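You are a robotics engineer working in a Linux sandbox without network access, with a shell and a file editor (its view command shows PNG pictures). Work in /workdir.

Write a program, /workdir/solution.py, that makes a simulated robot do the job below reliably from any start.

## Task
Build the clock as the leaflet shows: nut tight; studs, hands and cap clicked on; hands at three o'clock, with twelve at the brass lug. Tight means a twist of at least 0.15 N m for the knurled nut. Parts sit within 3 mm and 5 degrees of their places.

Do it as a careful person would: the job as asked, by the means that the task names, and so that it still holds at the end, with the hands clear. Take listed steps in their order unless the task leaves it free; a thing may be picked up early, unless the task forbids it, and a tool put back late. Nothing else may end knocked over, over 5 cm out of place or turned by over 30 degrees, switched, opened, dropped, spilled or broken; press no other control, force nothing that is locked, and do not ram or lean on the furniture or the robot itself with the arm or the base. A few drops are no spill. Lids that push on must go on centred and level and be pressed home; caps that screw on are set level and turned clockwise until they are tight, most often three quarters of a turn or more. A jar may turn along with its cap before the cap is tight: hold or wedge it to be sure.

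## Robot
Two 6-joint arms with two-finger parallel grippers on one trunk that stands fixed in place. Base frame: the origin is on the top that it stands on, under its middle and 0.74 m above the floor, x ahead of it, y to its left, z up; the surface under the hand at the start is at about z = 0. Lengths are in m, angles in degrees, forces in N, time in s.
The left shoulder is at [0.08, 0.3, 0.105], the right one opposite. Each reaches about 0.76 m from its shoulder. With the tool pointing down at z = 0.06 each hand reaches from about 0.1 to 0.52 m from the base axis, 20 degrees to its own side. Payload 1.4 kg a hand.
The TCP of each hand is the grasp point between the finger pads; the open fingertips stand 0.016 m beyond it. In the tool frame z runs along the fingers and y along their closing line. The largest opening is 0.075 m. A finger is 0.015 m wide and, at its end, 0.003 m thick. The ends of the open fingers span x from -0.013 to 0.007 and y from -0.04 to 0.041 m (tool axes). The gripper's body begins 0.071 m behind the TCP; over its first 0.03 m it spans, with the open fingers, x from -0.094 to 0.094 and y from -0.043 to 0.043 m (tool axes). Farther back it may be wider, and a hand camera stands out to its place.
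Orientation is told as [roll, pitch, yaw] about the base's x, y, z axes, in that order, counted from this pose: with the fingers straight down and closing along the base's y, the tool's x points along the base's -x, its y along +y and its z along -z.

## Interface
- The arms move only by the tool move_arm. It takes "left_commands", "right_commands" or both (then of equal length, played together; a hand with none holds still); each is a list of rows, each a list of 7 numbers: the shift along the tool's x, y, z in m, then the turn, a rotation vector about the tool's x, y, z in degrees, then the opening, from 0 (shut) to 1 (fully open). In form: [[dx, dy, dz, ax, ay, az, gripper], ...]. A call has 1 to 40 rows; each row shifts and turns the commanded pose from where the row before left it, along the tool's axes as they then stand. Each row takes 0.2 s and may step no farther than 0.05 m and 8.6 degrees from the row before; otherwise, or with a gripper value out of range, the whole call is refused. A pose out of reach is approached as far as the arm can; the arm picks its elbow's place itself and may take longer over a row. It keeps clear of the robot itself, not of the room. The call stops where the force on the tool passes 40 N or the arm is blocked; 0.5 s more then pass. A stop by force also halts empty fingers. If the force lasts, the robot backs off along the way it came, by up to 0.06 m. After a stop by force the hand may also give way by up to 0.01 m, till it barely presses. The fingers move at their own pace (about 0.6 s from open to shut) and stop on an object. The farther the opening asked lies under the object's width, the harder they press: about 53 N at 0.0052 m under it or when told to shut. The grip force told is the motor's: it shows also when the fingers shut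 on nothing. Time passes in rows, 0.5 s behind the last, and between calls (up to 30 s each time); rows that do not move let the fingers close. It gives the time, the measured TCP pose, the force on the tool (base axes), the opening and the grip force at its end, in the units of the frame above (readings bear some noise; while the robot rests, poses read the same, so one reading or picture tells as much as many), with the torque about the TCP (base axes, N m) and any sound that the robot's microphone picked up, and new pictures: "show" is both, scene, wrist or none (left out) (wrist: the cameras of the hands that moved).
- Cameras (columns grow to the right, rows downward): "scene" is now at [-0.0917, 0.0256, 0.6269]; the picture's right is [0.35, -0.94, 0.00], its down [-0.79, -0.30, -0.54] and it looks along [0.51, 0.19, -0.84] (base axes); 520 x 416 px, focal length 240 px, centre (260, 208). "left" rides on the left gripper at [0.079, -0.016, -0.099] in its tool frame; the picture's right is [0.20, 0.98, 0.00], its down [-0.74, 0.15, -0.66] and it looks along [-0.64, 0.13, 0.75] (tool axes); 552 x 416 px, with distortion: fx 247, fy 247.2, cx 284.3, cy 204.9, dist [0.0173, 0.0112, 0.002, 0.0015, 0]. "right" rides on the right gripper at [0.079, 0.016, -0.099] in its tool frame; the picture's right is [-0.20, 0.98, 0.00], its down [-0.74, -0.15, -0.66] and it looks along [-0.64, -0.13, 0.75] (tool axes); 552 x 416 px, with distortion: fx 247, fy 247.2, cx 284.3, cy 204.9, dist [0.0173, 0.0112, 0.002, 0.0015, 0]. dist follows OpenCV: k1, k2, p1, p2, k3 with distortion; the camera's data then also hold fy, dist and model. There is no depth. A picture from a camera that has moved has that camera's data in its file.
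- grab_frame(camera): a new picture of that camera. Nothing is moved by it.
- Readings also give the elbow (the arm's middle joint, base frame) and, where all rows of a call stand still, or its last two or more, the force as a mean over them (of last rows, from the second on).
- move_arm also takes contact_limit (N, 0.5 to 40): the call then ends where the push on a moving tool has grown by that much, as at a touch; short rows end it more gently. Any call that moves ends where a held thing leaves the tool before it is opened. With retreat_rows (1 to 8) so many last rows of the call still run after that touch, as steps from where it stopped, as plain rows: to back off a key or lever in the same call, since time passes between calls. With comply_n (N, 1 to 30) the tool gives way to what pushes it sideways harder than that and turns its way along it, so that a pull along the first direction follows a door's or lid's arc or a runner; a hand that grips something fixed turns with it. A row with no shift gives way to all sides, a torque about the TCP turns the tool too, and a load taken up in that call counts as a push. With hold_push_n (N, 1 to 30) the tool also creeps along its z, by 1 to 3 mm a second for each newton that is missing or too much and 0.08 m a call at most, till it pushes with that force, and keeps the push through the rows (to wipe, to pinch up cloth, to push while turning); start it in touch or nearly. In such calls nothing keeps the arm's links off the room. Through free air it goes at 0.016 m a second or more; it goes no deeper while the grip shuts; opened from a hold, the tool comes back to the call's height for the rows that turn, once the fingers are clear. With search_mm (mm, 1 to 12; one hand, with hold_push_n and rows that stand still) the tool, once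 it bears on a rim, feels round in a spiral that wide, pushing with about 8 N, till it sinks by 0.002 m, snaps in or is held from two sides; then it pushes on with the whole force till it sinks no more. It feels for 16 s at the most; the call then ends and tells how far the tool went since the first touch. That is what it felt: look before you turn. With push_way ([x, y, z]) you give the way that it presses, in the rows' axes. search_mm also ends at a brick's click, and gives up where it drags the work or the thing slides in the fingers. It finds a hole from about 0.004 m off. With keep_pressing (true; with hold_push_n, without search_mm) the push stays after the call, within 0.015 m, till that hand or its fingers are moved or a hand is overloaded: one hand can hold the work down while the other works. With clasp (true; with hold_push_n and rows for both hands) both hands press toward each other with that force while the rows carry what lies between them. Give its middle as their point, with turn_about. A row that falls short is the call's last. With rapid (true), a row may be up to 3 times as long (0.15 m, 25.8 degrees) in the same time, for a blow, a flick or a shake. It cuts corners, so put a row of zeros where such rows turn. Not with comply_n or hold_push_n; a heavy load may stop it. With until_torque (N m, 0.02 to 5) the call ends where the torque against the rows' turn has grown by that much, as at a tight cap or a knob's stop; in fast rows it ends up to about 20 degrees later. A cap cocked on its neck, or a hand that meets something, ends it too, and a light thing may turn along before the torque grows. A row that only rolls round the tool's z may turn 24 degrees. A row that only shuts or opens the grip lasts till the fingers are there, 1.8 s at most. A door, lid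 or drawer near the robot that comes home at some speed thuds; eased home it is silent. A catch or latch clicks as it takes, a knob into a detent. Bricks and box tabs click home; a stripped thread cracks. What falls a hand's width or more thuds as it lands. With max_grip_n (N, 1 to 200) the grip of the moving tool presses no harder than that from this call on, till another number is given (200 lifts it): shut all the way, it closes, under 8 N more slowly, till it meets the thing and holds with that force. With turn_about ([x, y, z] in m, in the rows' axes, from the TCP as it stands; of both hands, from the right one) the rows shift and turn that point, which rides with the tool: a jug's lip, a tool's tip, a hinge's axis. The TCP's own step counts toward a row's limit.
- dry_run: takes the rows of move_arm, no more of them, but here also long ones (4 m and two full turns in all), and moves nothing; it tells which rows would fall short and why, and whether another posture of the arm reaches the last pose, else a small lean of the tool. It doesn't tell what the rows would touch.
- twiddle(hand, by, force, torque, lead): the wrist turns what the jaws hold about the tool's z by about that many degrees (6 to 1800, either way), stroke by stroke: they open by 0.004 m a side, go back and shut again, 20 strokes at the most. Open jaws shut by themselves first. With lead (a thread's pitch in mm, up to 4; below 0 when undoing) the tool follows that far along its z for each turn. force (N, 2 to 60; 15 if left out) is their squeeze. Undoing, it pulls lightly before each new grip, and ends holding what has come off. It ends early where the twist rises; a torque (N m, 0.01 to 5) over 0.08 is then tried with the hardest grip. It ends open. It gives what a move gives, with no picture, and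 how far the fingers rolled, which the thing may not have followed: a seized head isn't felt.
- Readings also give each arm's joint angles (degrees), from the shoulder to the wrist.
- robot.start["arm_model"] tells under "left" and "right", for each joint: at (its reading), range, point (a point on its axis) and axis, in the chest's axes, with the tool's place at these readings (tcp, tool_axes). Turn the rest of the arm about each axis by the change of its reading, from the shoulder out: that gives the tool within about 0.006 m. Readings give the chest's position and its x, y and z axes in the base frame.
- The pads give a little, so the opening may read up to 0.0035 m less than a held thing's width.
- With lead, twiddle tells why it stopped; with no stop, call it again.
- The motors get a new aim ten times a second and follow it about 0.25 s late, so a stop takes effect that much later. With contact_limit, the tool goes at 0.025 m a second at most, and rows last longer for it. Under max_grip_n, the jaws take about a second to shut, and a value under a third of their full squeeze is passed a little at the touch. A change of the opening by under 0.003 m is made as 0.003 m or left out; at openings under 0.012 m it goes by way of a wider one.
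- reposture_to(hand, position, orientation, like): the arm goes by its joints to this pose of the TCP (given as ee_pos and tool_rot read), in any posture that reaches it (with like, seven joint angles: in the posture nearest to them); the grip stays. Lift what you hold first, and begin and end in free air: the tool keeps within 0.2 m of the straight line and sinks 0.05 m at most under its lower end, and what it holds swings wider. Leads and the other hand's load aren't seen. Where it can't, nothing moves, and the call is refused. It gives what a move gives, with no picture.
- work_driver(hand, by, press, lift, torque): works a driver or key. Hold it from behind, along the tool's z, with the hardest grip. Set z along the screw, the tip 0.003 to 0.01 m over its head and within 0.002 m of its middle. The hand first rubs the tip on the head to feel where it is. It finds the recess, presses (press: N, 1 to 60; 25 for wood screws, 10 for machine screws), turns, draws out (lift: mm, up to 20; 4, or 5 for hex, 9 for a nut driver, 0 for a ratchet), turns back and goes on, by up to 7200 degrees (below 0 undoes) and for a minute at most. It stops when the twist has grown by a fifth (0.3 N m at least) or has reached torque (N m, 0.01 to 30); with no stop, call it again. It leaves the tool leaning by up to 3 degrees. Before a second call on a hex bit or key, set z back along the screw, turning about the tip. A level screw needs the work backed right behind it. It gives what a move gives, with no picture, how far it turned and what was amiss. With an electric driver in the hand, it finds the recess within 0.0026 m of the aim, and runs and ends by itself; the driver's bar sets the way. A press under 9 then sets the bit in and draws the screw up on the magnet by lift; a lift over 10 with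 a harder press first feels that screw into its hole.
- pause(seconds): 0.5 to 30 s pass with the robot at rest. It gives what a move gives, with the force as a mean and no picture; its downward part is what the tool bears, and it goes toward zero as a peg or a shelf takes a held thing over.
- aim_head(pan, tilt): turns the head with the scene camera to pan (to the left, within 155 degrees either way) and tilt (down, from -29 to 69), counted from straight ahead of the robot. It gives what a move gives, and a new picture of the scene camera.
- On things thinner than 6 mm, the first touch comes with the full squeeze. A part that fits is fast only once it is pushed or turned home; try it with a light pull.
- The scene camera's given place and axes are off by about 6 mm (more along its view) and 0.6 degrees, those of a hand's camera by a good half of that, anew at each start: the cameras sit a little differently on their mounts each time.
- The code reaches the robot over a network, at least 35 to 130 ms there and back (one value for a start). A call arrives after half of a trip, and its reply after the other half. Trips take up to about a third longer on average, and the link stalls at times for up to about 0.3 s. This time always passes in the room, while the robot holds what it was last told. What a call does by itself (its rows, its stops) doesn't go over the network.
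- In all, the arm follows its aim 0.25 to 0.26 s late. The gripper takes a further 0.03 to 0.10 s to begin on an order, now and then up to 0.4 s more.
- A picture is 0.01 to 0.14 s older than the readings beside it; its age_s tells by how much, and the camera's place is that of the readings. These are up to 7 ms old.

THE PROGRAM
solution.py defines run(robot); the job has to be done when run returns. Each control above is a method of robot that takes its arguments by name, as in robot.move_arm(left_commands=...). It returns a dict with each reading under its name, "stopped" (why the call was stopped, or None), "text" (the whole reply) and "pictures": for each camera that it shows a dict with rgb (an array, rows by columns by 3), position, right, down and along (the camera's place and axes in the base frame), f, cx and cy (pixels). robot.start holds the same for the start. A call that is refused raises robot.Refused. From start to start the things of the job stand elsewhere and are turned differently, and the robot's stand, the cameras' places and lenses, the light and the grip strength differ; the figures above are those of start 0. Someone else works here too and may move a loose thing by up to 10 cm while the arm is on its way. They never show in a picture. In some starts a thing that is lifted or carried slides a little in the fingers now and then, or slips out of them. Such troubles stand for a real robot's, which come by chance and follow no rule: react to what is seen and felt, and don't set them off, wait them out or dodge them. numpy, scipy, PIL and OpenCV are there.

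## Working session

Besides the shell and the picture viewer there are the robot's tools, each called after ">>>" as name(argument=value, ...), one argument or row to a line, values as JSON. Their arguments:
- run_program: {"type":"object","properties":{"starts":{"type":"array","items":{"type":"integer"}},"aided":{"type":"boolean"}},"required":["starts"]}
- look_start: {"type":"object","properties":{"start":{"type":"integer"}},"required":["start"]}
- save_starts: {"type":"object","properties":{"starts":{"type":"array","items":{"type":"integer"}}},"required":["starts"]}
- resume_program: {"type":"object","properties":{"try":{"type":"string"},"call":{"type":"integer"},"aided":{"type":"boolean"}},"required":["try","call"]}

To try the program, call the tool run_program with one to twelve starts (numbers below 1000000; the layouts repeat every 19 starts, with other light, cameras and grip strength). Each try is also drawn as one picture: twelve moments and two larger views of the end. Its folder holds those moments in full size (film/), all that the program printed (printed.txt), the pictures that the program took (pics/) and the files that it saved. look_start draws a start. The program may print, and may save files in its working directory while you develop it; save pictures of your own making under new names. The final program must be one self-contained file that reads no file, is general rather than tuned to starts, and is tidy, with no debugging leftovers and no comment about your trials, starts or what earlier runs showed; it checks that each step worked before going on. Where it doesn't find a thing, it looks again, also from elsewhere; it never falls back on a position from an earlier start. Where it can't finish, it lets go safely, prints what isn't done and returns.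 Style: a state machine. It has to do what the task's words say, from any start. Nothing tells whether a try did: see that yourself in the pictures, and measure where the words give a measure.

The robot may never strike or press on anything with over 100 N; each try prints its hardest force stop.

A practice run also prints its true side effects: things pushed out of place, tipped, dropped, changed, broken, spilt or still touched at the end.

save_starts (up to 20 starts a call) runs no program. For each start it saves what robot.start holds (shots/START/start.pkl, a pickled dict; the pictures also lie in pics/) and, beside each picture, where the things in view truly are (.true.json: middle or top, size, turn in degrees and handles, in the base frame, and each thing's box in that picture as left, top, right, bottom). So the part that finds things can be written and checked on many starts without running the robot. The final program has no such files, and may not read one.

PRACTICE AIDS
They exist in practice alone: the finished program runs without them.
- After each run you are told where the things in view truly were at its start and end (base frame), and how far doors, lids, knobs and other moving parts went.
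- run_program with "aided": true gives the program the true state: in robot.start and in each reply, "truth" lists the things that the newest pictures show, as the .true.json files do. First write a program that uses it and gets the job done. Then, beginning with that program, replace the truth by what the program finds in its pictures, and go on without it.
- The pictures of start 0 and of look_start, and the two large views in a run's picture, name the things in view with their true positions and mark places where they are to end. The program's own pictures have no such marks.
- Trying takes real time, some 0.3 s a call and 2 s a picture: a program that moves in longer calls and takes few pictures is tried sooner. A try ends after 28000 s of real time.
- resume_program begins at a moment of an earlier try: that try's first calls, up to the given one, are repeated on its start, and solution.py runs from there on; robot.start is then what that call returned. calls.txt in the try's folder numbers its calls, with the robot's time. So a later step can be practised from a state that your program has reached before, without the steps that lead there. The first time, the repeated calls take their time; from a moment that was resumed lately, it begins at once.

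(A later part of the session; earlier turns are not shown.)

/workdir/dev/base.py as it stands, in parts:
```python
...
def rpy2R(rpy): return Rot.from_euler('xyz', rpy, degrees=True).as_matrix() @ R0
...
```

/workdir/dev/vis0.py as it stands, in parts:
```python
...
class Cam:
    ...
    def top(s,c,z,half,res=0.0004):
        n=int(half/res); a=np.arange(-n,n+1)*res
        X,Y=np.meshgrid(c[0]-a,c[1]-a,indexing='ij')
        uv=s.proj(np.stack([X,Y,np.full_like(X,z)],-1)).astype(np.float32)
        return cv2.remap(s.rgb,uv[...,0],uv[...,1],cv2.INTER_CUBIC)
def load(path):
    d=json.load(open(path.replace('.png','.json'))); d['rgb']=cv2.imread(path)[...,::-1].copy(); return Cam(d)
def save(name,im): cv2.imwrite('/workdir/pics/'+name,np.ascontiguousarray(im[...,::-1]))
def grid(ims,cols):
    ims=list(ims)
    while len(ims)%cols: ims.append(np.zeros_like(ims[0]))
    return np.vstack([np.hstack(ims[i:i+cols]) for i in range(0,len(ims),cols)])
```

>>> run_program(
  starts=[0,1,3,7,9,13],
  aided=true,
)

```text
start 0: the program ran to its end; ended at 78 s after 37 calls; force stops 0; side effects: none; picture: runs/005_start0/film.png
truly, at the start (base frame, m): clock movement middle [0.394, -0.02, 0.027], turned 31.0 degrees; poured clock face middle [0.239, 0.381, 0.034], turned -89.0 degrees; washer middle [0.23, -0.026, 0.018], turned -65.0 degrees; knurled nut middle [0.255, -0.08, 0.019], turned -65.0 degrees; hour stud middle [0.119, -0.072, 0.022], turned -65.0 degrees; hour stud middle [0.137, -0.111, 0.022], turned -65.0 degrees; hour stud middle [0.156, -0.151, 0.022], turned -65.0 degrees; hour stud middle [0.175, -0.191, 0.022], turned -65.0 degrees; hour hand middle [0.197, -0.049, 0.019], turned -65.0 degrees; minute hand middle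 [0.196, -0.141, 0.019], turned 25.0 degrees; clock case middle [0.307, 0.15, 0.021], turned -90.0 degrees; clock leaflet middle [0.614, 0.157, 0.133], turned -88.0 degrees; long frame rail middle [0.282, 0.505, 0.011], turned 0.0 degrees; peg board middle [0.202, -0.105, 0.01], turned -65.0 degrees; short frame rail middle [0.282, 0.554, 0.011], turned 0.0 degrees; long frame rail middle [0.282, 0.603, 0.011], turned 0.0 degrees
truly, at the end (base frame, m): clock movement middle [0.394, -0.02, 0.027], turned 31.0 degrees; poured clock face middle [0.239, 0.381, 0.034], turned -89.0 degrees; washer middle [0.23, -0.026, 0.018], turned -65.0 degrees; knurled nut middle [0.255, -0.08, 0.019], turned -65.0 degrees; hour stud middle [0.119, -0.072, 0.022], turned -65.0 degrees; hour stud middle [0.137, -0.111, 0.022], turned -65.0 degrees; hour stud middle [0.156, -0.151, 0.022], turned -65.0 degrees; hour stud middle [0.175, -0.191, 0.022], turned -65.0 degrees; hour hand middle [0.197, -0.049, 0.019], turned -65.0 degrees; minute hand middle [0.196, -0.141, 0.019], turned 25.0 degrees; centre cap middle [0.281, -0.135, 0.021], turned -65.0 degrees; clock case middle [0.307, 0.15, 0.021], turned -90.0 degrees; peg board middle [0.202, -0.105, 0.01], turned -65.0 degrees; long frame rail middle [0.282, 0.505, 0.011], turned 0.0 degrees; clock leaflet middle [0.614, 0.157, 0.133], turned -88.0 degrees; short frame rail middle [0.282, 0.554, 0.011], turned 0.0 degrees
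0.3   0.12] [0. 0. 0.] err [0.  0.9 0.6] [0.1 0.2 0.3] F [0.3, -0.3, -1.2] [0.1, 25.4, 0.0, 74.4, 80.4, 89.9, -0.2] 0.0
r 50.8 cmd [ 0.1902 -0.1212  0.13  ] [ 0.   0.  53.9] err [ 0.8 -0.2  0.5] [-0.3  0.3 -0.1] F [0.3, 0.3, 0.7] [53.6, -1.1, 0.0, 104.5, 77.0, 89.9, -0.1] 0.0749
r 52.0 cmd [ 0.1785 -0.1373  0.08  ] [ 0.   0.  53.9] err [0.6 0.9 1.3] [-0.1  0.2 -0.1] F [-0.5, 1.3, 0.5] [53.8, -4.5, 0.0, 119.0, 65.7, 89.9, 0.0] 0.0749
r 54.8 cmd [ 0.1661 -0.0874  0.08  ] [  0.    0.  -26.1] err [-1.   0.6 -0.2] [0.  0.1 0.4] F [0.2, 0.7, 0.4] [53.2, -5.5, 0.0, 120.2, 65.4, 89.9, 78.9] 0.0749
r 57.9 cmd [ 0.1785 -0.1373  0.08  ] [ 0.   0.  53.9] err [ 0.2 -0.3 -0.3] [ 0.   0.2 -0.1] F [-0.1, 0.1, -0.9] [53.7, -4.7, 0.0, 119.5, 65.4, 89.8, -0.1] 0.0749
r 60.7 cmd [ 0.2298 -0.1338  0.08  ] [  0.    0.  133.9] err [ 0.   1.6 -0.2] [-0.2  0.1 -0.3] F [0.5, 0.5, 0.0] [55.1, -5.1, 0.0, 119.8, 65.5, 90.0, -78.6] 0.0749
!! None ["right hand out of reach, approached as far as the arm can: row 10 (row 10: the arm would meet the robot's body; short by 0.003 m and 4.0 degrees)"]
r 63.4 cmd [ 0.1686 -0.1623  0.0821] [ -3.5 -16.7  65.7] err [0. 0. 0.] [0. 0. 0.] F [0.4, -0.1, -0.1] [54.7, -28.4, 0.0, 135.1, 56.3, 90.4, -10.5] 0.0749
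r 64.8 cmd [ 0.1726 -0.1454  0.055 ] [ 0.   0.  53.9] err [ 0.2 -0.7 -1.5] [ 0.6  0.  -0. ] F [-0.4, -0.1, 0.6] [53.5, -6.2, 0.0, 126.8, 58.9, 89.6, -0.4] 0.0749
r 66.0 cmd [ 0.202 -0.105  0.1  ] [ 0.   0.  53.9] err [ 1.2 -1.2 -1.7] [ 0.5  0.  -0.1] F [0.8, -0.4, -0.5] [53.4, 2.8, 0.0, 107.8, 69.1, 89.7, -0.5] 0.0749
r 68.0 cmd [ 0.394 -0.02   0.11 ] [  0. -25.  40.] err [ 2.9 -3.3 -1.1] [ 0.1  0.1 -0.1] F [-0.3, -0.6, -0.9] [39.4, 22.7, 0.0, 81.8, 50.5, 89.7, -0.4] 0.0749
r 69.1 cmd [ 0.3787 -0.0328  0.085 ] [  0. -20.  40.] err [ 3.6 -1.4 -2.5] [ 0.1  0.1 -0.1] F [-2.1, -0.3, -1.2] [39.4, 23.6, 0.0, 85.6, 50.8, 89.6, -0.4] 0.0749
r 71.9 cmd [ 0.4008 -0.0388  0.085 ] [  0. -10. 110.] err [ 1.8 -0.5 -0.3] [ 0.5 -0.  -0.2] F [2.6, 1.8, 1.1] [38.9, 36.5, 0.0, 64.3, 75.5, 80.2, -70.5] 0.0749
r 74.1 cmd [0.251  0.0786 0.11  ] [  0.  -25.   63.2] err [ 2.4 -2.2 -2.7] [0.3 0.4 0.1] F [0.8, 0.7, -0.6] [62.6, 19.7, 0.0, 86.3, 48.9, 89.3, -0.5] 0.0749
r 75.2 cmd [0.251  0.0786 0.08  ] [ -0.  -20.   63.2] err [ 3.3 -2.2 -0.1] [ 0.5  0.1 -0.3] F [0.4, 0.7, -0.2] [62.6, 24.6, 0.0, 84.8, 50.2, 89.6, -0.2] 0.0749
r 78.2 cmd [ 0.35 -0.25  0.12] [0. 0. 0.] err [ 0.   0.5 -2.1] [-0.   0.3  0.1] F [0.9, -0.7, 0.1] [8.6, 14.6, 0.0, 89.7, 75.9, 89.9, 8.5] 0.0749

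start 1: the program ran to its end; ended at 72 s after 36 calls; force stops 0; side effects: none; picture: runs/005_start1/film.png
truly, at the start (base frame, m): clock movement middle [0.462, -0.032, 0.027], turned 131.0 degrees; poured clock face middle [0.325, 0.348, 0.034], turned -82.0 degrees; washer middle [0.358, 0.006, 0.018], turned -83.0 degrees; knurled nut middle [0.365, -0.054, 0.019], turned -83.0 degrees; hour hand middle [0.319, -0.006, 0.019], turned -83.0 degrees; minute hand middle [0.289, -0.093, 0.019], turned 7.0 degrees; centre cap middle [0.372, -0.113, 0.021], turned -83.0 degrees; drying puck middle [0.325, 0.348, 0.015], turned -102.0 degrees; clock case middle [0.357, 0.15, 0.021], turned -90.0 degrees; long frame rail middle [0.332, 0.505, 0.011], turned 0.0 degrees; peg board middle [0.307, -0.06, 0.01], turned -83.0 degrees; short frame rail middle [0.332, 0.554, 0.011], turned 0.0 degrees; clock leaflet middle [0.676, 0.197, 0.133], turned -91.0 degrees; long frame rail middle [0.332, 0.603, 0.011], turned 0.0 degrees; short frame rail middle [0.332, 0.652, 0.011], turned 0.0 degrees
truly, at the end (base frame, m): clock movement middle [0.462, -0.032, 0.027], turned 131.0 degrees; poured clock face middle [0.325, 0.348, 0.034], turned -82.0 degrees; washer middle [0.358, 0.006, 0.018], turned -83.0 degrees; knurled nut middle [0.365, -0.054, 0.019], turned -83.0 degrees; hour stud middle [0.238, -0.002, 0.022], turned -83.0 degrees; hour stud middle [0.243, -0.046, 0.022], turned -83.0 degrees; hour stud middle [0.248, -0.089, 0.022], turned -83.0 degrees; hour stud middle [0.254, -0.133, 0.022], turned -83.0 degrees; hour hand middle [0.319, -0.006, 0.019], turned -83.0 degrees; minute hand middle [0.289, -0.093, 0.019], turned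 7.0 degrees; centre cap middle [0.372, -0.113, 0.021], turned -83.0 degrees; clock case middle [0.357, 0.15, 0.021], turned -90.0 degrees; peg board middle [0.307, -0.06, 0.01], turned -83.0 degrees; short frame rail middle [0.332, 0.554, 0.011], turned 0.0 degrees; clock leaflet middle [0.676, 0.197, 0.133], turned -91.0 degrees; long frame rail middle [0.332, 0.603, 0.011], turned 0.0 degrees
74.9, 80.0, 90.0, 0.2] 0.075
r 44.3 cmd [ 0.4  -0.3   0.12] [0. 0. 0.] err [-0.5  0.7 -0.7] [0.  0.4 0. ] F [0.6, 0.0, 1.0] [0.1, 25.4, 0.0, 74.7, 80.2, 90.0, 0.1] 0.038
r 46.0 cmd [ 0.4  -0.3   0.12] [0. 0. 0.] err [-0.1  0.5 -1.2] [ 0.1  0.2 -0. ] F [-0.4, -0.2, -0.4] [0.0, 25.3, 0.0, 75.0, 79.9, 89.9, 0.0] 0.0
r 48.2 cmd [ 0.2927 -0.0739  0.13  ] [ 0.   0.  44.2] err [-0.1  1.  -2. ] [ 0.1 -0.   0. ] F [0.9, 0.3, 0.5] [44.2, 21.6, 0.0, 78.0, 80.3, 89.9, 0.0] 0.0747
r 49.4 cmd [ 0.2783 -0.0879  0.08  ] [ 0.   0.  44.2] err [-0.5  1.2 -1.1] [-0.1  0.2 -0.1] F [0.9, 0.7, -0.1] [44.3, 17.6, 0.0, 94.7, 67.8, 89.9, 0.2] 0.0747
r 52.1 cmd [ 0.2746 -0.0366  0.08  ] [  0.    0.  -35.8] err [ 0.2 -0.1 -1.2] [-0.1  0.3  0. ] F [-1.8, -1.1, -0.8] [43.4, 17.0, 0.0, 95.6, 67.7, 89.9, 79.2] 0.0747
r 55.1 cmd [ 0.2783 -0.0879  0.08  ] [ 0.   0.  44.2] err [-0.  -0.2  0.5] [ 0.1 -0.1 -0.3] F [-0.3, 0.0, -0.4] [44.1, 17.3, 0.0, 94.8, 67.9, 90.0, 0.2] 0.0747
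r 58.1 cmd [ 0.3295 -0.0931  0.08  ] [  0.    0.  124.2] err [ 1.   0.2 -0.8] [-0.2  0.1 -0.4] F [-0.2, 1.6, 1.9] [44.7, 17.1, 0.0, 95.3, 67.8, 90.0, -79.1] 0.0747
r 61.0 cmd [ 0.2568 -0.1088  0.08  ] [  0.  -20.   44.2] err [ 0.1  1.  -1.3] [-0.2  0.4 -0. ] F [0.4, -1.0, 0.2] [44.2, -6.9, 0.0, 121.4, 45.9, 89.9, 0.1] 0.0747
r 62.4 cmd [ 0.2711 -0.0948  0.055 ] [ 0.   0.  44.2] err [-0.3  0.2 -0.2] [-0.1 -0.1 -0.2] F [-2.0, -2.3, 0.4] [44.3, 16.4, 0.0, 102.0, 61.7, 90.2, 0.3] 0.0747
r 63.6 cmd [ 0.307 -0.06   0.1  ] [ 0.   0.  44.2] err [-0.5  0.1 -1.3] [-0.1 -0.1 -0.4] F [-1.2, -0.4, -1.0] [44.3, 26.1, 0.0, 78.4, 75.5, 90.2, 0.4] 0.0747
r 65.3 cmd [ 0.462 -0.032  0.11 ] [ -0.  -25.   33.7] err [-0.8  0.2  1. ] [ 0.1  0.1 -0.1] F [0.6, 0.4, 1.4] [33.7, 34.6, 0.0, 63.4, 56.9, 90.0, 0.2] 0.0747
r 66.3 cmd [ 0.4454 -0.0431  0.085 ] [  0.  -20.   33.7] err [1.  0.6 0.8] [-0.  -0.1  0.1] F [-0.2, 1.5, 0.0] [33.7, 34.9, 0.0, 67.8, 57.3, 90.1, 0.0] 0.0747
SKIP [ 0.46673339 -0.0514318   0.085     ] [  0.         -10.         103.69006753] [ 33.  55.  32.  90.  81. -70.]
r 68.4 cmd [0.2951 0.0819 0.11  ] [  0.  -25.   58.4] err [ 0.   0.6 -1.6] [-0.3  0.4 -0.1] F [0.6, 0.3, 1.0] [58.4, 26.3, 0.0, 76.7, 52.5, 89.9, 0.2] 0.0747
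r 69.4 cmd [0.2951 0.0819 0.08  ] [  0.  -20.   58.4] err [-0.2 -1.   0.5] [-0.1 -0.  -0. ] F [-2.0, -3.2, -1.2] [58.4, 30.7, 0.0, 75.5, 53.8, 90.1, 0.0] 0.0747
r 72.3 cmd [ 0.35 -0.25  0.12] [0. 0. 0.] err [ 0.2  0.8 -0.1] [-0.3  0.2  0. ] F [3.2, 0.7, 1.1] [8.8, 14.7, 0.0, 89.1, 76.4, 90.2, 8.7] 0.0747

start 3: the program ran to its end; ended at 70 s after 33 calls; force stops 0; side effects: none; picture: runs/005_start3/film.png
truly, at the start (base frame, m): clock movement middle [0.494, 0.043, 0.027], turned -174.0 degrees; poured clock face middle [0.22, 0.31, 0.034], turned -79.0 degrees; washer middle [0.462, -0.066, 0.018], turned -92.0 degrees; knurled nut middle [0.459, -0.126, 0.019], turned -92.0 degrees; hour stud middle [0.337, -0.187, 0.022], turned -92.0 degrees; hour hand middle [0.421, -0.071, 0.019], turned -92.0 degrees; minute hand middle [0.378, -0.153, 0.019], turned -2.0 degrees; centre cap middle [0.457, -0.186, 0.021], turned -92.0 degrees; long frame rail middle [0.332, 0.455, 0.011], turned 0.0 degrees; peg board middle [0.401, -0.124, 0.01], turned -92.0 degrees; clock case middle [0.357, 0.1, 0.021], turned -90.0 degrees; short frame rail middle [0.332, 0.504, 0.011], turned 0.0 degrees; long frame rail middle [0.332, 0.553, 0.011], turned 0.0 degrees; short frame rail middle [0.332, 0.602, 0.011], turned 0.0 degrees; clock leaflet middle [0.649, 0.026, 0.133], turned -91.0 degrees
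truly, at the end (base frame, m): clock movement middle [0.494, 0.043, 0.027], turned -174.0 degrees; poured clock face middle [0.22, 0.31, 0.034], turned -79.0 degrees; washer middle [0.462, -0.066, 0.018], turned -92.0 degrees; knurled nut middle [0.459, -0.126, 0.019], turned -92.0 degrees; hour stud middle [0.342, -0.055, 0.022], turned -92.0 degrees; hour stud middle [0.34, -0.099, 0.022], turned -92.0 degrees; hour stud middle [0.339, -0.143, 0.022], turned -92.0 degrees; hour stud middle [0.337, -0.187, 0.022], turned -92.0 degrees; hour hand middle [0.421, -0.071, 0.019], turned -92.0 degrees; minute hand middle [0.378, -0.153, 0.019], turned -2.0 degrees; peg board middle [0.401, -0.124, 0.01], turned -92.0 degrees; long frame rail middle [0.332, 0.455, 0.011], turned 0.0 degrees; clock case middle [0.357, 0.1, 0.021], turned -90.0 degrees; long frame rail middle [0.332, 0.553, 0.011], turned 0.0 degrees; short frame rail middle [0.332, 0.602, 0.011], turned 0.0 degrees; clock leaflet middle [0.649, 0.026, 0.133], turned -91.0 degrees
 0.2] 0.075
r 41.9 cmd [ 0.4  -0.3   0.12] [0. 0. 0.] err [-0.1  1.3 -1.7] [0.  0.3 0. ] F [1.0, 0.3, 0.3] [0.2, 25.4, 0.0, 75.0, 79.9, 90.0, 0.1] 0.075
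r 43.8 cmd [ 0.4  -0.3   0.12] [0. 0. 0.] err [-1.1  1.3 -1.7] [-0.   0.2  0.1] F [-0.4, -0.5, 0.0] [0.2, 25.1, 0.0, 75.4, 79.7, 90.0, 0.1] 0.0381
r 45.7 cmd [ 0.4  -0.3   0.12] [0. 0. 0.] err [-1.   0.8 -0.9] [-0.   0.2  0.1] F [-0.6, 1.5, -0.3] [0.1, 25.1, 0.0, 75.2, 79.9, 90.0, 0.0] 0.0
r 47.5 cmd [ 0.3832 -0.1332  0.13  ] [ 0.   0.  27.3] err [ 3.8  0.3 -0.4] [ 0.1 -0.  -0.1] F [-1.5, -0.9, -0.6] [27.0, 32.6, 0.0, 61.4, 85.9, 89.9, -0.2] 0.075
r 48.8 cmd [ 0.3655 -0.1423  0.08  ] [ 0.   0.  27.3] err [ 2.1 -0.4 -2.2] [-0.1  0.4 -0.1] F [1.2, 0.4, 0.6] [27.0, 27.0, 0.0, 81.9, 71.5, 89.9, -0.1] 0.075
r 51.9 cmd [ 0.3768 -0.0922  0.08  ] [  0.    0.  -52.7] err [-0.1  0.4 -2. ] [-0.   0.4  0.3] F [-1.3, -0.8, -1.3] [26.7, 25.8, 0.0, 83.5, 71.0, 89.8, 79.1] 0.075
r 55.0 cmd [ 0.3655 -0.1423  0.08  ] [ 0.   0.  27.3] err [ 0.  -1.   1.6] [ 0.   0.1 -0.4] F [0.8, 0.1, -0.5] [27.1, 26.1, 0.0, 82.3, 71.7, 89.9, 0.2] 0.075
r 58.1 cmd [ 0.4129 -0.1622  0.08  ] [  0.    0.  107.3] err [ 0.7 -1.5 -0.8] [-0.1  0.3 -0.2] F [0.5, 0.4, 0.0] [27.6, 25.7, 0.0, 83.3, 71.2, 90.0, -79.5] 0.075
r 61.1 cmd [ 0.3388 -0.1561  0.08  ] [  0.  -20.   27.3] err [ 0.7  0.7 -2. ] [-0.   0.1  0.1] F [0.3, -0.1, 0.4] [27.4, 1.6, 0.0, 113.6, 45.0, 90.0, 0.0] 0.075
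r 62.6 cmd [ 0.3566 -0.1469  0.055 ] [ 0.   0.  27.3] err [-0.1  1.  -0.8] [-0.1  0.   0. ] F [-1.3, -0.3, -0.8] [27.5, 24.9, 0.0, 90.3, 64.9, 90.1, 0.2] 0.075
r 63.9 cmd [ 0.401 -0.124  0.1  ] [ 0.   0.  27.3] err [ 1.8  2.1 -0.2] [-0.1 -0.  -0.2] F [-1.3, -0.3, -0.6] [27.5, 37.1, 0.0, 61.1, 81.8, 90.1, 0.4] 0.075
SKIP [0.494 0.043 0.11 ] [ -0.         -25.          38.32011394] [38. 64. 11. 79. 90. -0.]
SKIP [0.47830883 0.03059891 0.085     ] [  0.         -20.          38.32011394] [38. 57. 30. 73. 90. -0.]
SKIP [0.50028651 0.0240137  0.085     ] [  0.         -10.         108.32011394] [ 38.  66.  16.  95.  81. -70.]
r 65.9 cmd [0.2915 0.0342 0.11  ] [ -0.  -25.   55.3] err [ 1.8  2.6 -4.2] [-0.1  0.2  0. ] F [1.1, 2.6, -0.1] [55.2, 17.0, 0.0, 90.3, 48.0, 89.9, -0.1] 0.075
r 66.9 cmd [0.2915 0.0342 0.08  ] [  0.  -20.   55.3] err [-0.1 -1.  -1.3] [-0.1 -0.1 -0. ] F [-0.4, 0.5, -0.2] [55.3, 21.0, 0.0, 90.1, 48.9, 90.1, 0.0] 0.075
r 69.6 cmd [ 0.35 -0.25  0.12] [0. 0. 0.] err [ 0.8  1.3 -1.9] [-0.1  0.1  0.1] F [0.6, 0.0, -0.4] [8.8, 14.7, 0.0, 89.5, 75.9, 90.1, 8.7] 0.075

start 7: the program ran to its end; ended at 76 s after 36 calls; force stops 0; side effects: none; picture: runs/005_start7/film.png
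truly, at the start (base frame, m): clock movement middle [0.408, -0.195, 0.027], turned -5.0 degrees; poured clock face middle [0.22, 0.245, 0.034], turned -78.0 degrees; washer middle [0.314, -0.177, 0.018], turned -117.0 degrees; knurled nut middle [0.287, -0.231, 0.019], turned -117.0 degrees; hour hand middle [0.275, -0.166, 0.019], turned -117.0 degrees; minute hand middle [0.202, -0.222, 0.019], turned -27.0 degrees; long frame rail middle [0.282, 0.405, 0.011], turned 0.0 degrees; clock leaflet middle [0.529, 0.122, 0.133], turned -90.0 degrees; peg board middle [0.235, -0.205, 0.01], turned -117.0 degrees; short frame rail middle [0.282, 0.454, 0.011], turned 0.0 degrees; long frame rail middle [0.282, 0.503, 0.011], turned 0.0 degrees; clock case middle [0.307, 0.05, 0.021], turned -90.0 degrees; short frame rail middle [0.282, 0.552, 0.011], turned 0.0 degrees
truly, at the end (base frame, m): clock movement middle [0.408, -0.195, 0.027], turned -5.0 degrees; poured clock face middle [0.22, 0.245, 0.034], turned -78.0 degrees; washer middle [0.314, -0.177, 0.018], turned -117.0 degrees; knurled nut middle [0.287, -0.231, 0.019], turned -117.0 degrees; hour stud middle [0.209, -0.118, 0.022], turned -117.0 degrees; hour stud middle [0.19, -0.158, 0.022], turned -117.0 degrees; hour stud middle [0.17, -0.197, 0.022], turned -117.0 degrees; hour hand middle [0.275, -0.166, 0.019], turned -117.0 degrees; minute hand middle [0.202, -0.222, 0.019], turned -27.0 degrees; centre cap middle [0.26, -0.285, 0.021], turned -117.0 degrees; peg board middle [0.235, -0.205, 0.01], turned -117.0 degrees; long frame rail middle [0.282, 0.405, 0.011], turned 0.0 degrees; short frame rail middle [0.282, 0.454, 0.011], turned 0.0 degrees; clock leaflet middle [0.529, 0.122, 0.133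], turned -90.0 degrees; long frame rail middle [0.282, 0.503, 0.011], turned 0.0 degrees; clock case middle [0.307, 0.05, 0.021], turned -90.0 degrees
174 -0.2145  0.13  ] [ 0.   0.  28.5] err [-1.7 -0.6  0.6] [0.1 0.  0.2] F [0.5, 0.9, 0.6] [28.6, -11.1, 0.0, 113.3, 77.8, 89.9, -0.2] 0.075
r 50.8 cmd [ 0.1998 -0.2241  0.08  ] [ 0.   0.  28.5] err [-1.5 -0.5  0.2] [0.1 0.  0. ] F [1.1, 0.4, 0.4] [28.5, -14.9, 0.0, 127.6, 67.2, 89.9, 0.0] 0.075
r 53.8 cmd [ 0.2101 -0.1737  0.08  ] [  0.    0.  -51.5] err [-0.2  0.2  0. ] [ 0.1 -0.1  0.2] F [-0.4, 0.6, 0.9] [27.3, -15.3, 0.0, 128.1, 67.2, 89.9, 78.6] 0.075
r 56.9 cmd [ 0.1998 -0.2241  0.08  ] [ 0.   0.  28.5] err [-0.6 -0.3 -1.3] [-0.1  0.3 -0.2] F [-0.9, 0.5, -0.3] [28.5, -14.3, 0.0, 127.6, 66.9, 90.0, 0.2] 0.075
r 59.7 cmd [ 0.2477 -0.2429  0.08  ] [  0.    0.  108.5] err [-0.6  0.4 -0.2] [-0.1  0.1 -0.1] F [0.2, 0.3, -0.5] [29.9, -15.1, 0.0, 128.0, 67.2, 90.1, -78.5] 0.075
!! None ["right hand out of reach, approached as far as the arm can: row 8 (row 8: the arm would meet the robot's body; short by 0.005 m and 6.0 degrees)"]
r 62.0 cmd [ 0.1938 -0.2493  0.0843] [ -6.1 -11.8  56.7] err [0. 0. 0.] [0. 0. 0.] F [0.4, 0.9, 0.8] [28.7, -34.0, 0.0, 137.0, 63.7, 89.9, -27.4] 0.075
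!! None ["right hand out of reach, approached as far as the arm can: row 1 (row 1: the arm would meet the robot's body; short by 0.008 m and 7.0 degrees)"]
r 63.0 cmd [ 0.1932 -0.2488  0.0839] [ -5.9 -11.7  56.1] err [0. 0. 0.] [0. 0. 0.] F [1.9, -0.4, 0.3] [28.9, -33.8, 0.0, 137.0, 63.7, 90.0, -26.6] 0.075
r 64.6 cmd [ 0.235 -0.205  0.1  ] [ 0.   0.  28.5] err [ 0.6  0.  -2.2] [-0.1  0.   0.1] F [-0.4, 0.2, -0.3] [28.5, -5.7, 0.0, 116.3, 69.6, 90.1, -0.1] 0.075
r 66.5 cmd [ 0.408 -0.195  0.11 ] [  0.  -25.   16.8] err [-3.2 -2.  -0.1] [-0.   0.1 -0.1] F [-0.1, -0.8, 0.3] [16.6, 5.9, 0.0, 102.7, 46.5, 90.0, -0.1] 0.075
r 67.5 cmd [ 0.3889 -0.2008  0.085 ] [  0.  -20.   16.8] err [-2.2 -2.3  1.8] [ 0.  -0.1 -0.2] F [0.1, 0.2, 0.3] [16.5, 6.6, 0.0, 106.2, 47.1, 89.9, -0.1] 0.075
r 70.4 cmd [ 0.4069 -0.215   0.085 ] [  0.  -10.   86.8] err [-0.5 -0.8  0. ] [-0.2 -0.1 -0.5] F [0.0, 0.7, -0.1] [15.9, 18.9, 0.0, 90.5, 67.2, 80.8, -70.1] 0.075
r 72.6 cmd [ 0.2435 -0.0171  0.11  ] [  0. -25.  57.] err [-1.2  1.6 -0.3] [0.1 0.3 0.2] F [0.3, 1.0, 0.5] [57.2, 1.2, 0.0, 107.8, 46.1, 89.8, 0.1] 0.075
r 73.7 cmd [ 0.2435 -0.0171  0.08  ] [ -0. -20.  57.] err [-2.5 -0.4  0.2] [0.1 0.  0. ] F [0.1, -0.3, -0.5] [57.3, 5.7, 0.0, 108.7, 45.4, 90.0, 0.3] 0.075
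r 76.3 cmd [ 0.35 -0.25  0.12] [0. 0. 0.] err [-0.8 -2.7 -1.2] [-0.1  0.  -0.1] F [1.7, 0.9, 1.7] [8.1, 14.1, 0.0, 90.1, 75.8, 90.1, 8.2] 0.075

start 9: the program ran to its end; ended at 77 s after 36 calls; force stops 0; side effects: none; picture: runs/005_start9/film.png
truly, at the start (base frame, m): clock movement middle [0.305, -0.196, 0.027], turned -59.0 degrees; poured clock face middle [0.317, 0.363, 0.034], turned -100.0 degrees; washer middle [0.417, 0.023, 0.018], turned -86.0 degrees; hour hand middle [0.378, 0.014, 0.019], turned -86.0 degrees; minute hand middle [0.343, -0.072, 0.019], turned 4.0 degrees; centre cap middle [0.425, -0.096, 0.021], turned -86.0 degrees; drying puck middle [0.317, 0.363, 0.015], turned -120.0 degrees; clock case middle [0.357, 0.15, 0.021], turned -90.0 degrees; long frame rail middle [0.332, 0.505, 0.011], turned 0.0 degrees; clock leaflet middle [0.651, 0.251, 0.133], turned -98.0 degrees; peg board middle [0.363, -0.04, 0.01], turned -86.0 degrees; short frame rail middle [0.332, 0.554, 0.011], turned 0.0 degrees; long frame rail middle [0.332, 0.603, 0.011], turned 0.0 degrees; short frame rail middle [0.332, 0.652, 0.011], turned 0.0 degrees
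truly, at the end (base frame, m): clock movement middle [0.305, -0.196, 0.027], turned -59.0 degrees; poured clock face middle [0.317, 0.363, 0.034], turned -100.0 degrees; washer middle [0.417, 0.023, 0.018], turned -86.0 degrees; knurled nut middle [0.421, -0.036, 0.019], turned -86.0 degrees; hour stud middle [0.297, 0.021, 0.022], turned -86.0 degrees; hour stud middle [0.3, -0.022, 0.022], turned -86.0 degrees; hour stud middle [0.303, -0.066, 0.022], turned -86.0 degrees; hour stud middle [0.306, -0.11, 0.022], turned -86.0 degrees; hour hand middle [0.378, 0.014, 0.019], turned -86.0 degrees; minute hand middle [0.343, -0.072, 0.019], turned 4.0 degrees; centre cap middle [0.425, -0.096, 0.021], turned -86.0 degrees; clock case middle [0.357, 0.15, 0.021], turned -90.0 degrees; peg board middle [0.363, -0.04, 0.01], turned -86.0 degrees; short frame rail middle [0.332, 0.554, 0.011], turned 0.0 degrees; clock leaflet middle [0.651, 0.251, 0.133], turned -98.0 degrees; long frame rail middle [0.332, 0.603, 0.011], turned 0.0 degrees
4.6, 80.3, 89.9, 0.0] 0.0749
r 45.2 cmd [ 0.4  -0.3   0.12] [0. 0. 0.] err [ 0.   0.7 -1.3] [-0.1  0.4  0.1] F [1.2, -0.3, -0.3] [0.2, 25.5, 0.0, 74.8, 80.1, 90.1, 0.1] 0.0381
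r 47.5 cmd [ 0.4  -0.3   0.12] [0. 0. 0.] err [-0.1  0.4 -1.7] [-0.   0.3  0.1] F [0.7, -0.8, -0.1] [0.1, 25.4, 0.0, 75.0, 80.0, 90.0, 0.0] 0.0
SKIP [ 0.34782194 -0.05302408  0.13      ] [ 0.          0.         40.63242519] [41. 36. 55. 88. 90.  0.]
r 49.7 cmd [ 0.3326 -0.066   0.08  ] [ 0.   0.  40.6] err [-1.7 -0.4  2.3] [ 0.1 -0.1 -0. ] F [-0.4, 0.1, 0.7] [40.7, 29.3, 0.0, 77.3, 73.2, 90.0, 0.2] 0.0749
r 52.7 cmd [ 0.3321 -0.0146  0.08  ] [  0.    0.  -39.4] err [-0.8  0.7 -1.4] [-0.1  0.2  0.4] F [-0.4, -1.2, -0.5] [40.2, 29.4, 0.0, 78.1, 72.7, 89.9, 79.2] 0.0749
r 55.8 cmd [ 0.3326 -0.066   0.08  ] [ 0.   0.  40.6] err [ 1.2 -1.1  0.5] [-0.1  0.1 -0.4] F [-1.1, -0.8, -1.6] [40.4, 30.0, 0.0, 76.6, 73.5, 90.0, 0.1] 0.0749
r 58.6 cmd [ 0.3834 -0.0744  0.08  ] [  0.    0.  120.6] err [ 0.1 -0.6 -0.5] [-0.2  0.1 -0. ] F [-0.6, -1.0, -0.8] [41.2, 29.2, 0.0, 78.1, 72.8, 90.1, -79.4] 0.0749
r 61.6 cmd [ 0.3099 -0.0856  0.08  ] [  0.  -20.   40.6] err [ 0.2  0.6 -1.1] [-0.2  0.2  0.2] F [1.0, -0.4, 0.2] [40.7, 4.9, 0.0, 109.8, 45.6, 90.0, -0.2] 0.0749
r 63.1 cmd [ 0.3251 -0.0726  0.055 ] [ 0.   0.  40.6] err [-0.3 -0.1  1.2] [ 0.3 -0.   0.3] F [-0.5, -1.5, 0.1] [40.6, 27.9, 0.0, 85.4, 66.5, 89.8, -0.3] 0.0749
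r 64.3 cmd [ 0.363 -0.04   0.1  ] [ 0.   0.  40.6] err [ 1.2 -1.3  0.8] [ 0.3 -0.1  0.2] F [-4.0, -2.5, -1.6] [40.3, 40.8, 0.0, 54.7, 84.3, 89.8, -0.5] 0.0749
r 66.1 cmd [ 0.305 -0.196  0.11 ] [  0. -25.  23.] err [ 1.1 -0.1  1. ] [-0.3  0.2 -0.2] F [0.3, 1.1, 1.4] [23.0, -14.3, 0.0, 121.0, 48.6, 90.2, 0.1] 0.0749
r 67.1 cmd [ 0.2866 -0.2038  0.085 ] [ -0. -20.  23.] err [1.1 0.2 2.2] [ 0.  -0.1 -0.1] F [0.8, -0.6, 0.8] [22.9, -14.1, 0.0, 125.5, 48.5, 89.9, 0.0] 0.0749
r 70.0 cmd [ 0.306 -0.216  0.085] [  0. -10.  93.] err [-0.   0.2  0.1] [-0.1 -0.1 -0.3] F [-1.1, -0.1, -0.2] [22.1, -2.1, 0.0, 114.6, 64.1, 80.7, -70.4] 0.0749
r 72.8 cmd [0.2951 0.0819 0.11  ] [  0.  -25.   58.4] err [ 0.  -0.9  0.9] [0.1 0.  0.4] F [0.7, 0.1, 0.5] [58.3, 25.5, 0.0, 77.5, 52.0, 89.7, -0.4] 0.0749
r 73.8 cmd [0.2951 0.0819 0.08  ] [  0.  -20.   58.4] err [-0.1 -0.2  1.4] [ 0.2 -0.   0.1] F [1.9, 2.4, 0.8] [58.4, 30.7, 0.0, 75.4, 53.8, 89.8, -0.1] 0.0749
r 76.9 cmd [ 0.35 -0.25  0.12] [0. 0. 0.] err [ 1.8  0.6 -1.4] [-0.1  0.   0. ] F [-1.5, -0.3, -0.5] [8.6, 14.7, 0.0, 89.4, 75.9, 90.1, 8.6] 0.0749

start 13: the program ran to its end; ended at 77 s after 37 calls; force stops 0; side effects: none; picture: runs/005_start13/film.png
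truly, at the start (base frame, m): clock movement middle [0.272, -0.272, 0.027], turned 63.0 degrees; poured clock face middle [0.375, 0.345, 0.034], turned -79.0 degrees; washer middle [0.373, 0.004, 0.018], turned -98.0 degrees; knurled nut middle [0.364, -0.056, 0.019], turned -98.0 degrees; hour stud middle [0.243, -0.061, 0.022], turned -98.0 degrees; hour hand middle [0.332, 0.002, 0.019], turned -98.0 degrees; minute hand middle [0.281, -0.074, 0.019], turned -8.0 degrees; drying puck middle [0.375, 0.345, 0.015], turned -99.0 degrees; clock case middle [0.357, 0.15, 0.021], turned -90.0 degrees; clock leaflet middle [0.615, 0.265, 0.133], turned -89.0 degrees; long frame rail middle [0.332, 0.505, 0.011], turned 0.0 degrees; short frame rail middle [0.332, 0.554, 0.011], turned 0.0 degrees; peg board middle [0.306, -0.048, 0.01], turned -98.0 degrees; long frame rail middle [0.332, 0.603, 0.011], turned 0.0 degrees; short frame rail middle [0.332, 0.652, 0.011], turned 0.0 degrees
truly, at the end (base frame, m): clock movement middle [0.272, -0.272, 0.027], turned 63.0 degrees; poured clock face middle [0.375, 0.345, 0.034], turned -79.0 degrees; washer middle [0.373, 0.004, 0.018], turned -98.0 degrees; knurled nut middle [0.364, -0.056, 0.019], turned -98.0 degrees; hour stud middle [0.255, 0.026, 0.022], turned -98.0 degrees; hour stud middle [0.249, -0.017, 0.022], turned -98.0 degrees; hour stud middle [0.243, -0.061, 0.022], turned -98.0 degrees; hour stud middle [0.237, -0.105, 0.022], turned -98.0 degrees; hour hand middle [0.332, 0.002, 0.019], turned -98.0 degrees; minute hand middle [0.281, -0.074, 0.019], turned -8.0 degrees; centre cap middle [0.356, -0.115, 0.021], turned -98.0 degrees; clock case middle [0.357, 0.15, 0.021], turned -90.0 degrees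; peg board middle [0.306, -0.048, 0.01], turned -98.0 degrees; long frame rail middle [0.332, 0.505, 0.011], turned 0.0 degrees; clock leaflet middle [0.615, 0.265, 0.133], turned -89.0 degrees; long frame rail middle [0.332, 0.603, 0.011], turned 0.0 degrees
-0.3   0.12] [0. 0. 0.] err [ 0.   0.6 -1.1] [0.1 0.2 0.1] F [0.6, 0.8, 0.5] [0.1, 25.3, 0.0, 75.0, 79.9, 89.9, 0.0] 0.0381
r 46.6 cmd [ 0.4  -0.3   0.12] [0. 0. 0.] err [-0.8  0.5  0. ] [0.1 0.3 0.1] F [-0.5, -0.3, -0.1] [0.1, 25.3, 0.0, 74.7, 80.3, 89.9, 0.0] 0.0
r 48.8 cmd [ 0.292  -0.0623  0.13  ] [ 0.   0.  45.7] err [-3.   0.3 -0.4] [0.1 0.2 0.1] F [3.7, 2.3, 1.0] [46.0, 23.1, 0.0, 75.7, 81.4, 89.8, 0.1] 0.0745
r 50.0 cmd [ 0.2781 -0.0766  0.08  ] [ 0.   0.  45.7] err [-0.4  1.2 -1. ] [ 0.1  0.1 -0.1] F [1.8, 3.4, 0.3] [45.8, 19.3, 0.0, 92.5, 68.3, 89.8, 0.2] 0.0745
r 52.8 cmd [ 0.273  -0.0255  0.08  ] [  0.    0.  -34.3] err [ 1.2  0.3 -1.1] [-0.1  0.1  0.3] F [1.7, 0.1, -1.0] [45.0, 18.8, 0.0, 93.1, 68.2, 90.1, 79.0] 0.0745
r 55.6 cmd [ 0.2781 -0.0766  0.08  ] [ 0.   0.  45.7] err [-0.1  0.   0.4] [-0.1 -0.  -0.3] F [-0.1, -1.0, -0.1] [45.7, 19.2, 0.0, 92.3, 68.7, 90.1, 0.3] 0.0745
r 58.4 cmd [ 0.3293 -0.0805  0.08  ] [  0.    0.  125.7] err [ 0.1 -0.  -0.8] [-0.1  0.2 -0.3] F [-0.7, 0.1, 0.0] [46.3, 18.6, 0.0, 93.3, 68.2, 90.0, -79.1] 0.0745
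r 61.4 cmd [ 0.2571 -0.0981  0.08  ] [  0.  -20.   45.7] err [-0.5  0.5 -0.7] [-0.1  0.3  0.3] F [0.3, 0.2, 1.0] [45.8, -5.4, 0.0, 120.1, 45.7, 89.9, -0.2] 0.0745
r 62.7 cmd [ 0.2711 -0.0838  0.055 ] [ 0.   0.  45.7] err [ 0.2 -0.5 -0.6] [-0.1 -0.2  0.1] F [0.4, -0.2, -0.6] [45.7, 17.9, 0.0, 100.0, 62.0, 90.2, -0.1] 0.0745
r 63.9 cmd [ 0.306 -0.048  0.1  ] [ 0.   0.  45.7] err [-0.5 -1.5 -2.8] [ 0.  -0.3  0.1] F [-0.7, -0.5, 0.0] [45.7, 27.5, 0.0, 76.7, 75.7, 90.2, -0.1] 0.0745
r 66.1 cmd [ 0.272 -0.272  0.11 ] [  0.  -25.    7.5] err [ 0.5 -0.7  0.9] [-0.2 -0.2 -0.1] F [0.5, 0.3, 1.2] [7.5, -27.1, 0.0, 129.3, 52.6, 90.2, 0.0] 0.0745
r 67.0 cmd [ 0.2522 -0.2746  0.085 ] [ -0.  -20.    7.5] err [ 0.1  0.1 -0.1] [ 0.  -0.2 -0. ] F [-0.2, 0.3, 0.8] [7.5, -26.9, 0.0, 134.1, 52.6, 90.0, 0.0] 0.0745
r 69.8 cmd [ 0.2677 -0.2915  0.085 ] [  0.  -10.   77.5] err [-0.4 -0.2 -1.4] [-0.  -0.1 -0. ] F [-0.6, 0.4, -1.0] [6.2, -13.8, 0.0, 125.0, 65.5, 80.6, -71.0] 0.0745
r 73.2 cmd [0.2951 0.0819 0.11  ] [  0.  -25.   58.4] err [-2.6 -2.3  0.8] [0.1 0.2 0.3] F [-0.3, -0.7, 0.0] [58.4, 24.9, 0.0, 78.2, 51.9, 89.7, -0.2] 0.0745
r 74.2 cmd [0.2951 0.0819 0.08  ] [  0.  -20.   58.4] err [-0.1 -0.2  0.2] [ 0. -0.  0.] F [-3.5, -3.9, -1.4] [58.4, 30.9, 0.0, 75.3, 53.9, 90.0, -0.1] 0.0745
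r 77.2 cmd [ 0.35 -0.25  0.12] [0. 0. 0.] err [ 2.5  0.5 -1. ] [-0.2 -0.2  0.1] F [0.7, 0.5, 0.3] [8.7, 14.8, 0.0, 89.2, 75.9, 90.3, 8.5] 0.0745
```

```bash
cd /workdir; ls runs
```

```text
002_start7
003_start0
004_start0
005_start0
005_start1
005_start13
005_start3
005_start7
005_start9
```

```bash
cd /workdir && cat >> dev/vis0.py <<'EOF'
def logs(run):
    d=pickle.load(open(f'/workdir/runs/{run}/log.pkl','rb')); return d
def shots(d,side,tag):
    for e in d['L' if side=='left' else 'R']:
        if e.get('tag')==tag and side in e['rep']['pictures']:
            c=Cam(e['rep']['pictures'][side]); c.rep=e['rep']; c.side=side
            c.tp=np.array(c.rep[side+'_ee_pos']); c.tR=rpy2R(c.rep[side+'_tool_rot']); c.q=np.array(c.rep[side+'_joint angles'])[[0,1,3,4,5,6]]
            yield c
def samp(img,uv):
    uv=uv.astype(np.float32); sh=uv.shape[:-1]
    u=uv.reshape(-1,sh[-1],2)
    o=cv2.remap(img,u[...,0],u[...,1],cv2.INTER_LINEAR,borderMode=cv2.BORDER_REPLICATE)
    return o.reshape(sh+o.shape[2:])
def feats(c):
    if not hasattr(c,'F'):
        im=c.rgb.astype(np.float32); b=cv2.GaussianBlur(im,(0,0),0.6)
        lum=b.mean(2); m=np.median(lum)
        sm=cv2.GaussianBlur(lum,(0,0),3)
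        c.F=dict(lum=lum/(sm+15), warm=(b[...,0]-b[...,1])/(sm+15), yel=((b[...,0]+b[...,1])/2-b[...,2])/(sm+15), rgb=b)
    return c.F
def circ(c,r,z,a):
    return np.c_[c[0]+r*np.cos(a),c[1]+r*np.sin(a),np.full(len(a),z)], np.c_[np.cos(a),np.sin(a),0*a]
def draw(c,pts,scale=2,col=(255,0,0),im=None):
    if im is None: im=cv2.resize(c.rgb,None,fx=scale,fy=scale,interpolation=cv2.INTER_CUBIC)
    for u in pts:
        if np.isfinite(u).all(): cv2.circle(im,(int(round(((u[0]+.5)*scale-.5)*16)),int(round(((u[1]+.5)*scale-.5)*16))),12,col,-1,cv2.LINE_AA,4)
    return im
EOF
cat > /tmp/t.py <<'EOF'
import sys; sys.path.insert(0,'/workdir/dev')
from vis0 import *
ims=[]
for s in (1,3,7,9,13):
    d=logs(f'005_start{s}'); T={t['name']:t for t in d['start']['truth']}
    c0=np.array(T['clock case']['centre'][:2])-[0.02,0]
    cs=list(shots(d,'left','case'))
    for c in [cs[i] for i in (0,1,3,6)]:
        im=c.top(c0,0.026,0.11,0.0006); n=im.shape[0]//2; cv2.drawMarker(im,(n,n),(255,0,0)); cv2.circle(im,(n,n),120,(255,0,0)); ims.append(im)
save('a.png',grid(ims,4))
EOF
python3 /tmp/t.py
```

```text
(no output)
```

View /workdir/pics/a.png

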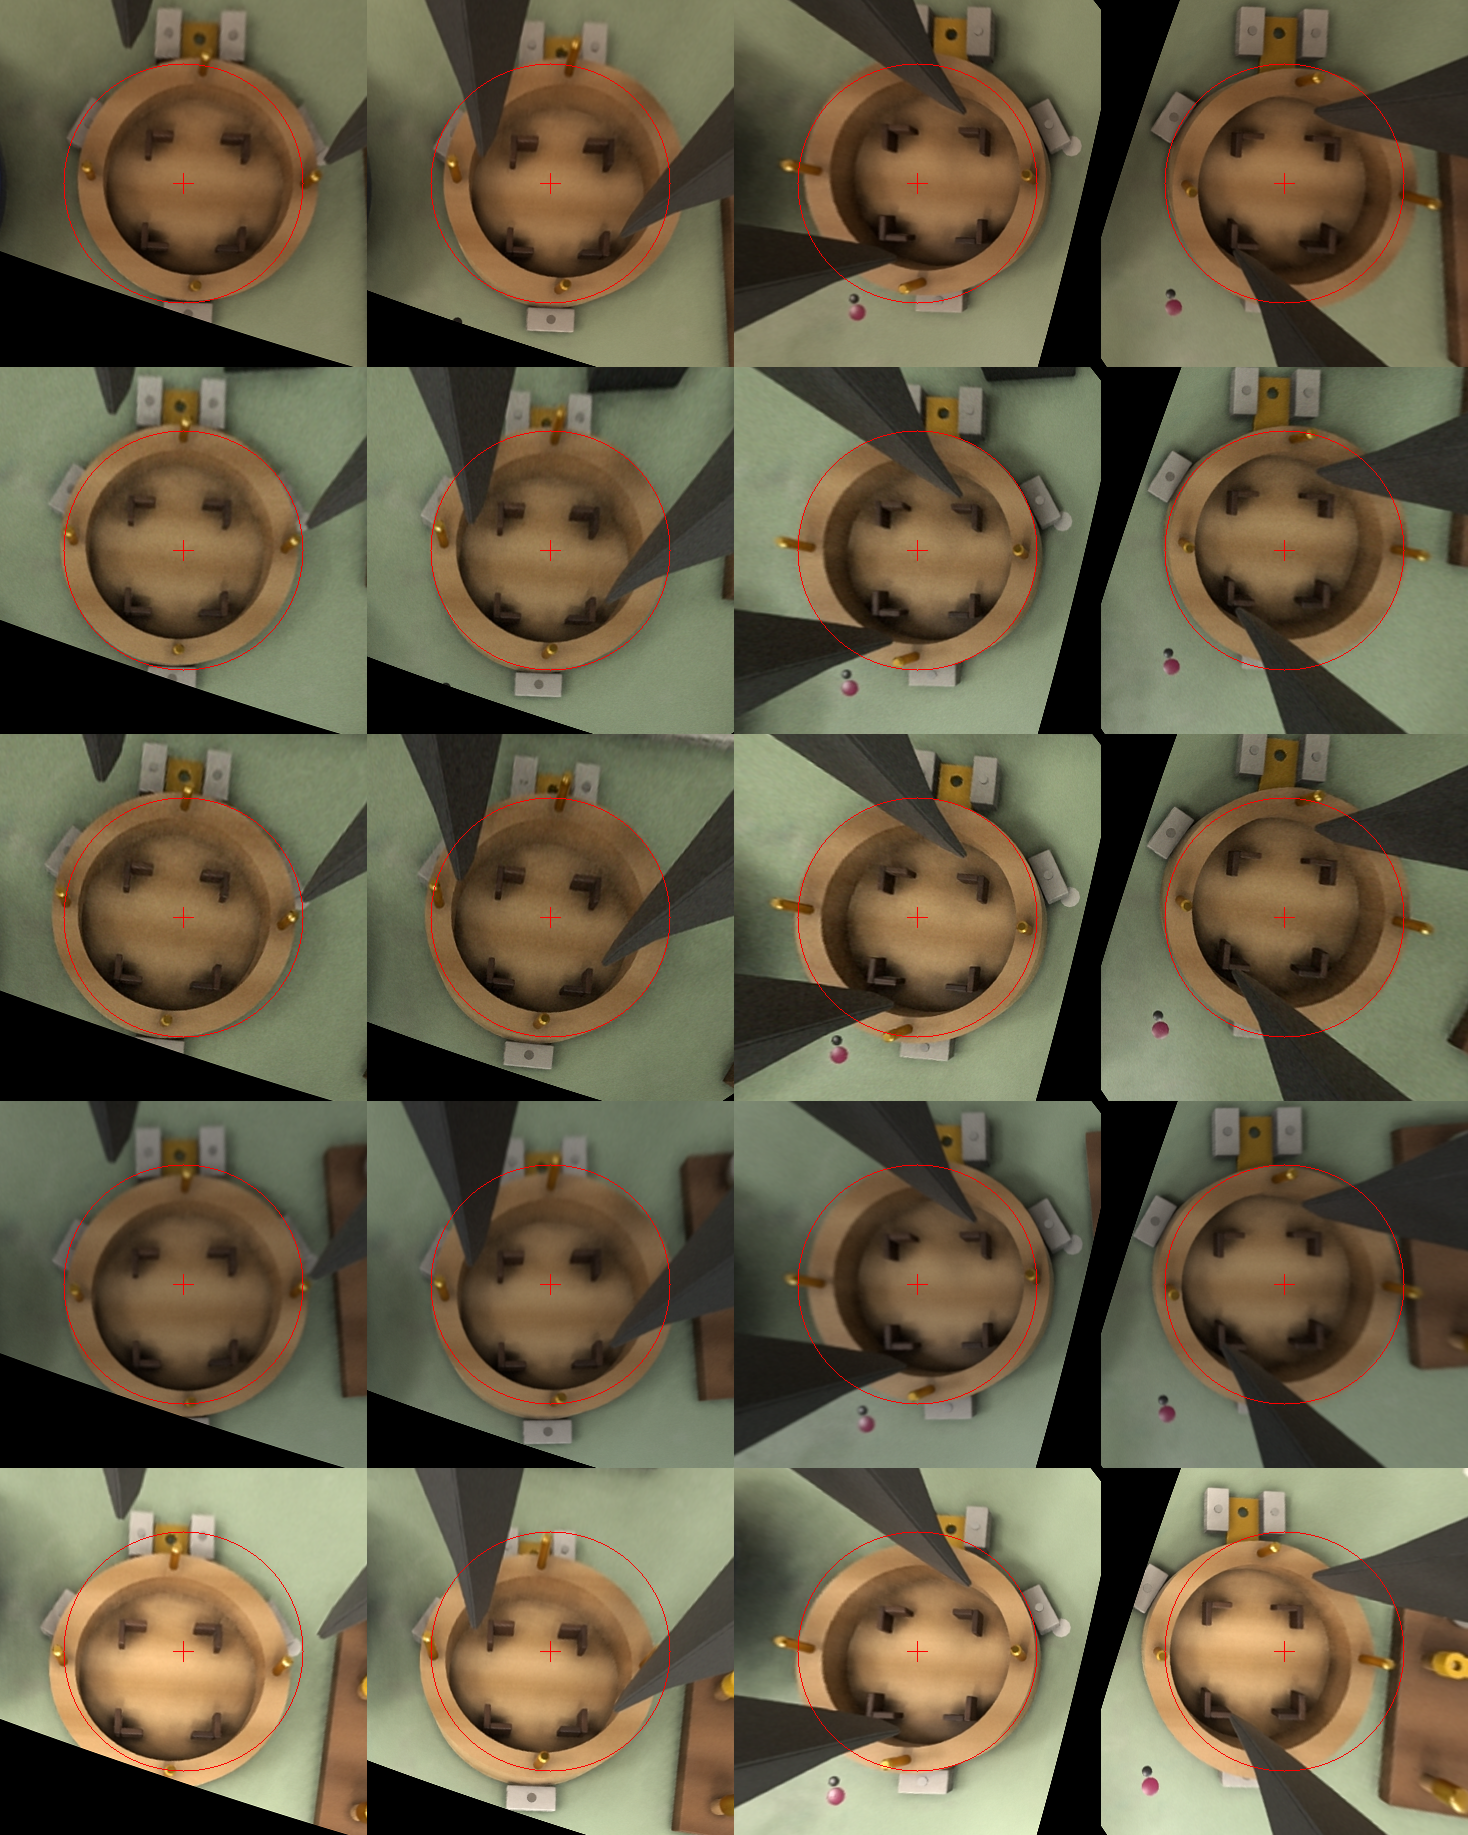

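```bash
cd /workdir && cat > /tmp/t.py <<'EOF'
import sys; sys.path.insert(0,'/workdir/dev')
from vis0 import *
ims=[]
for s,i in ((1,1),(9,2),(13,5)):
    d=logs(f'005_start{s}')
    c=list(shots(d,'left','case'))[i]
    b=cv2.GaussianBlur(c.rgb.astype(np.float32),(0,0),0.6)[::-1,::-1][150:,110:440]+4
    L=np.log(b)
    def n(x,a,b): return np.repeat(np.clip((x-a)/(b-a)*255,0,255).astype(np.uint8)[...,None],3,2)
    ims+= [c.rgb[::-1,::-1][150:,110:440], n(L[...,0]-L[...,1],-.3,.6), n(L[...,1]-L[...,2],0,1.3)]
    print(c.rgb[100:110,500:510].reshape(-1,3).std(0))
save('a.png',cv2.resize(grid(ims,3),None,fx=1.8,fy=1.8,interpolation=cv2.INTER_CUBIC))
EOF
python3 /tmp/t.py
```

```text
[1.66084316 2.21666416 2.81302328]
[1.65517371 1.5208879  1.68475518]
[2.9677601  3.02185374 2.74197009]
```

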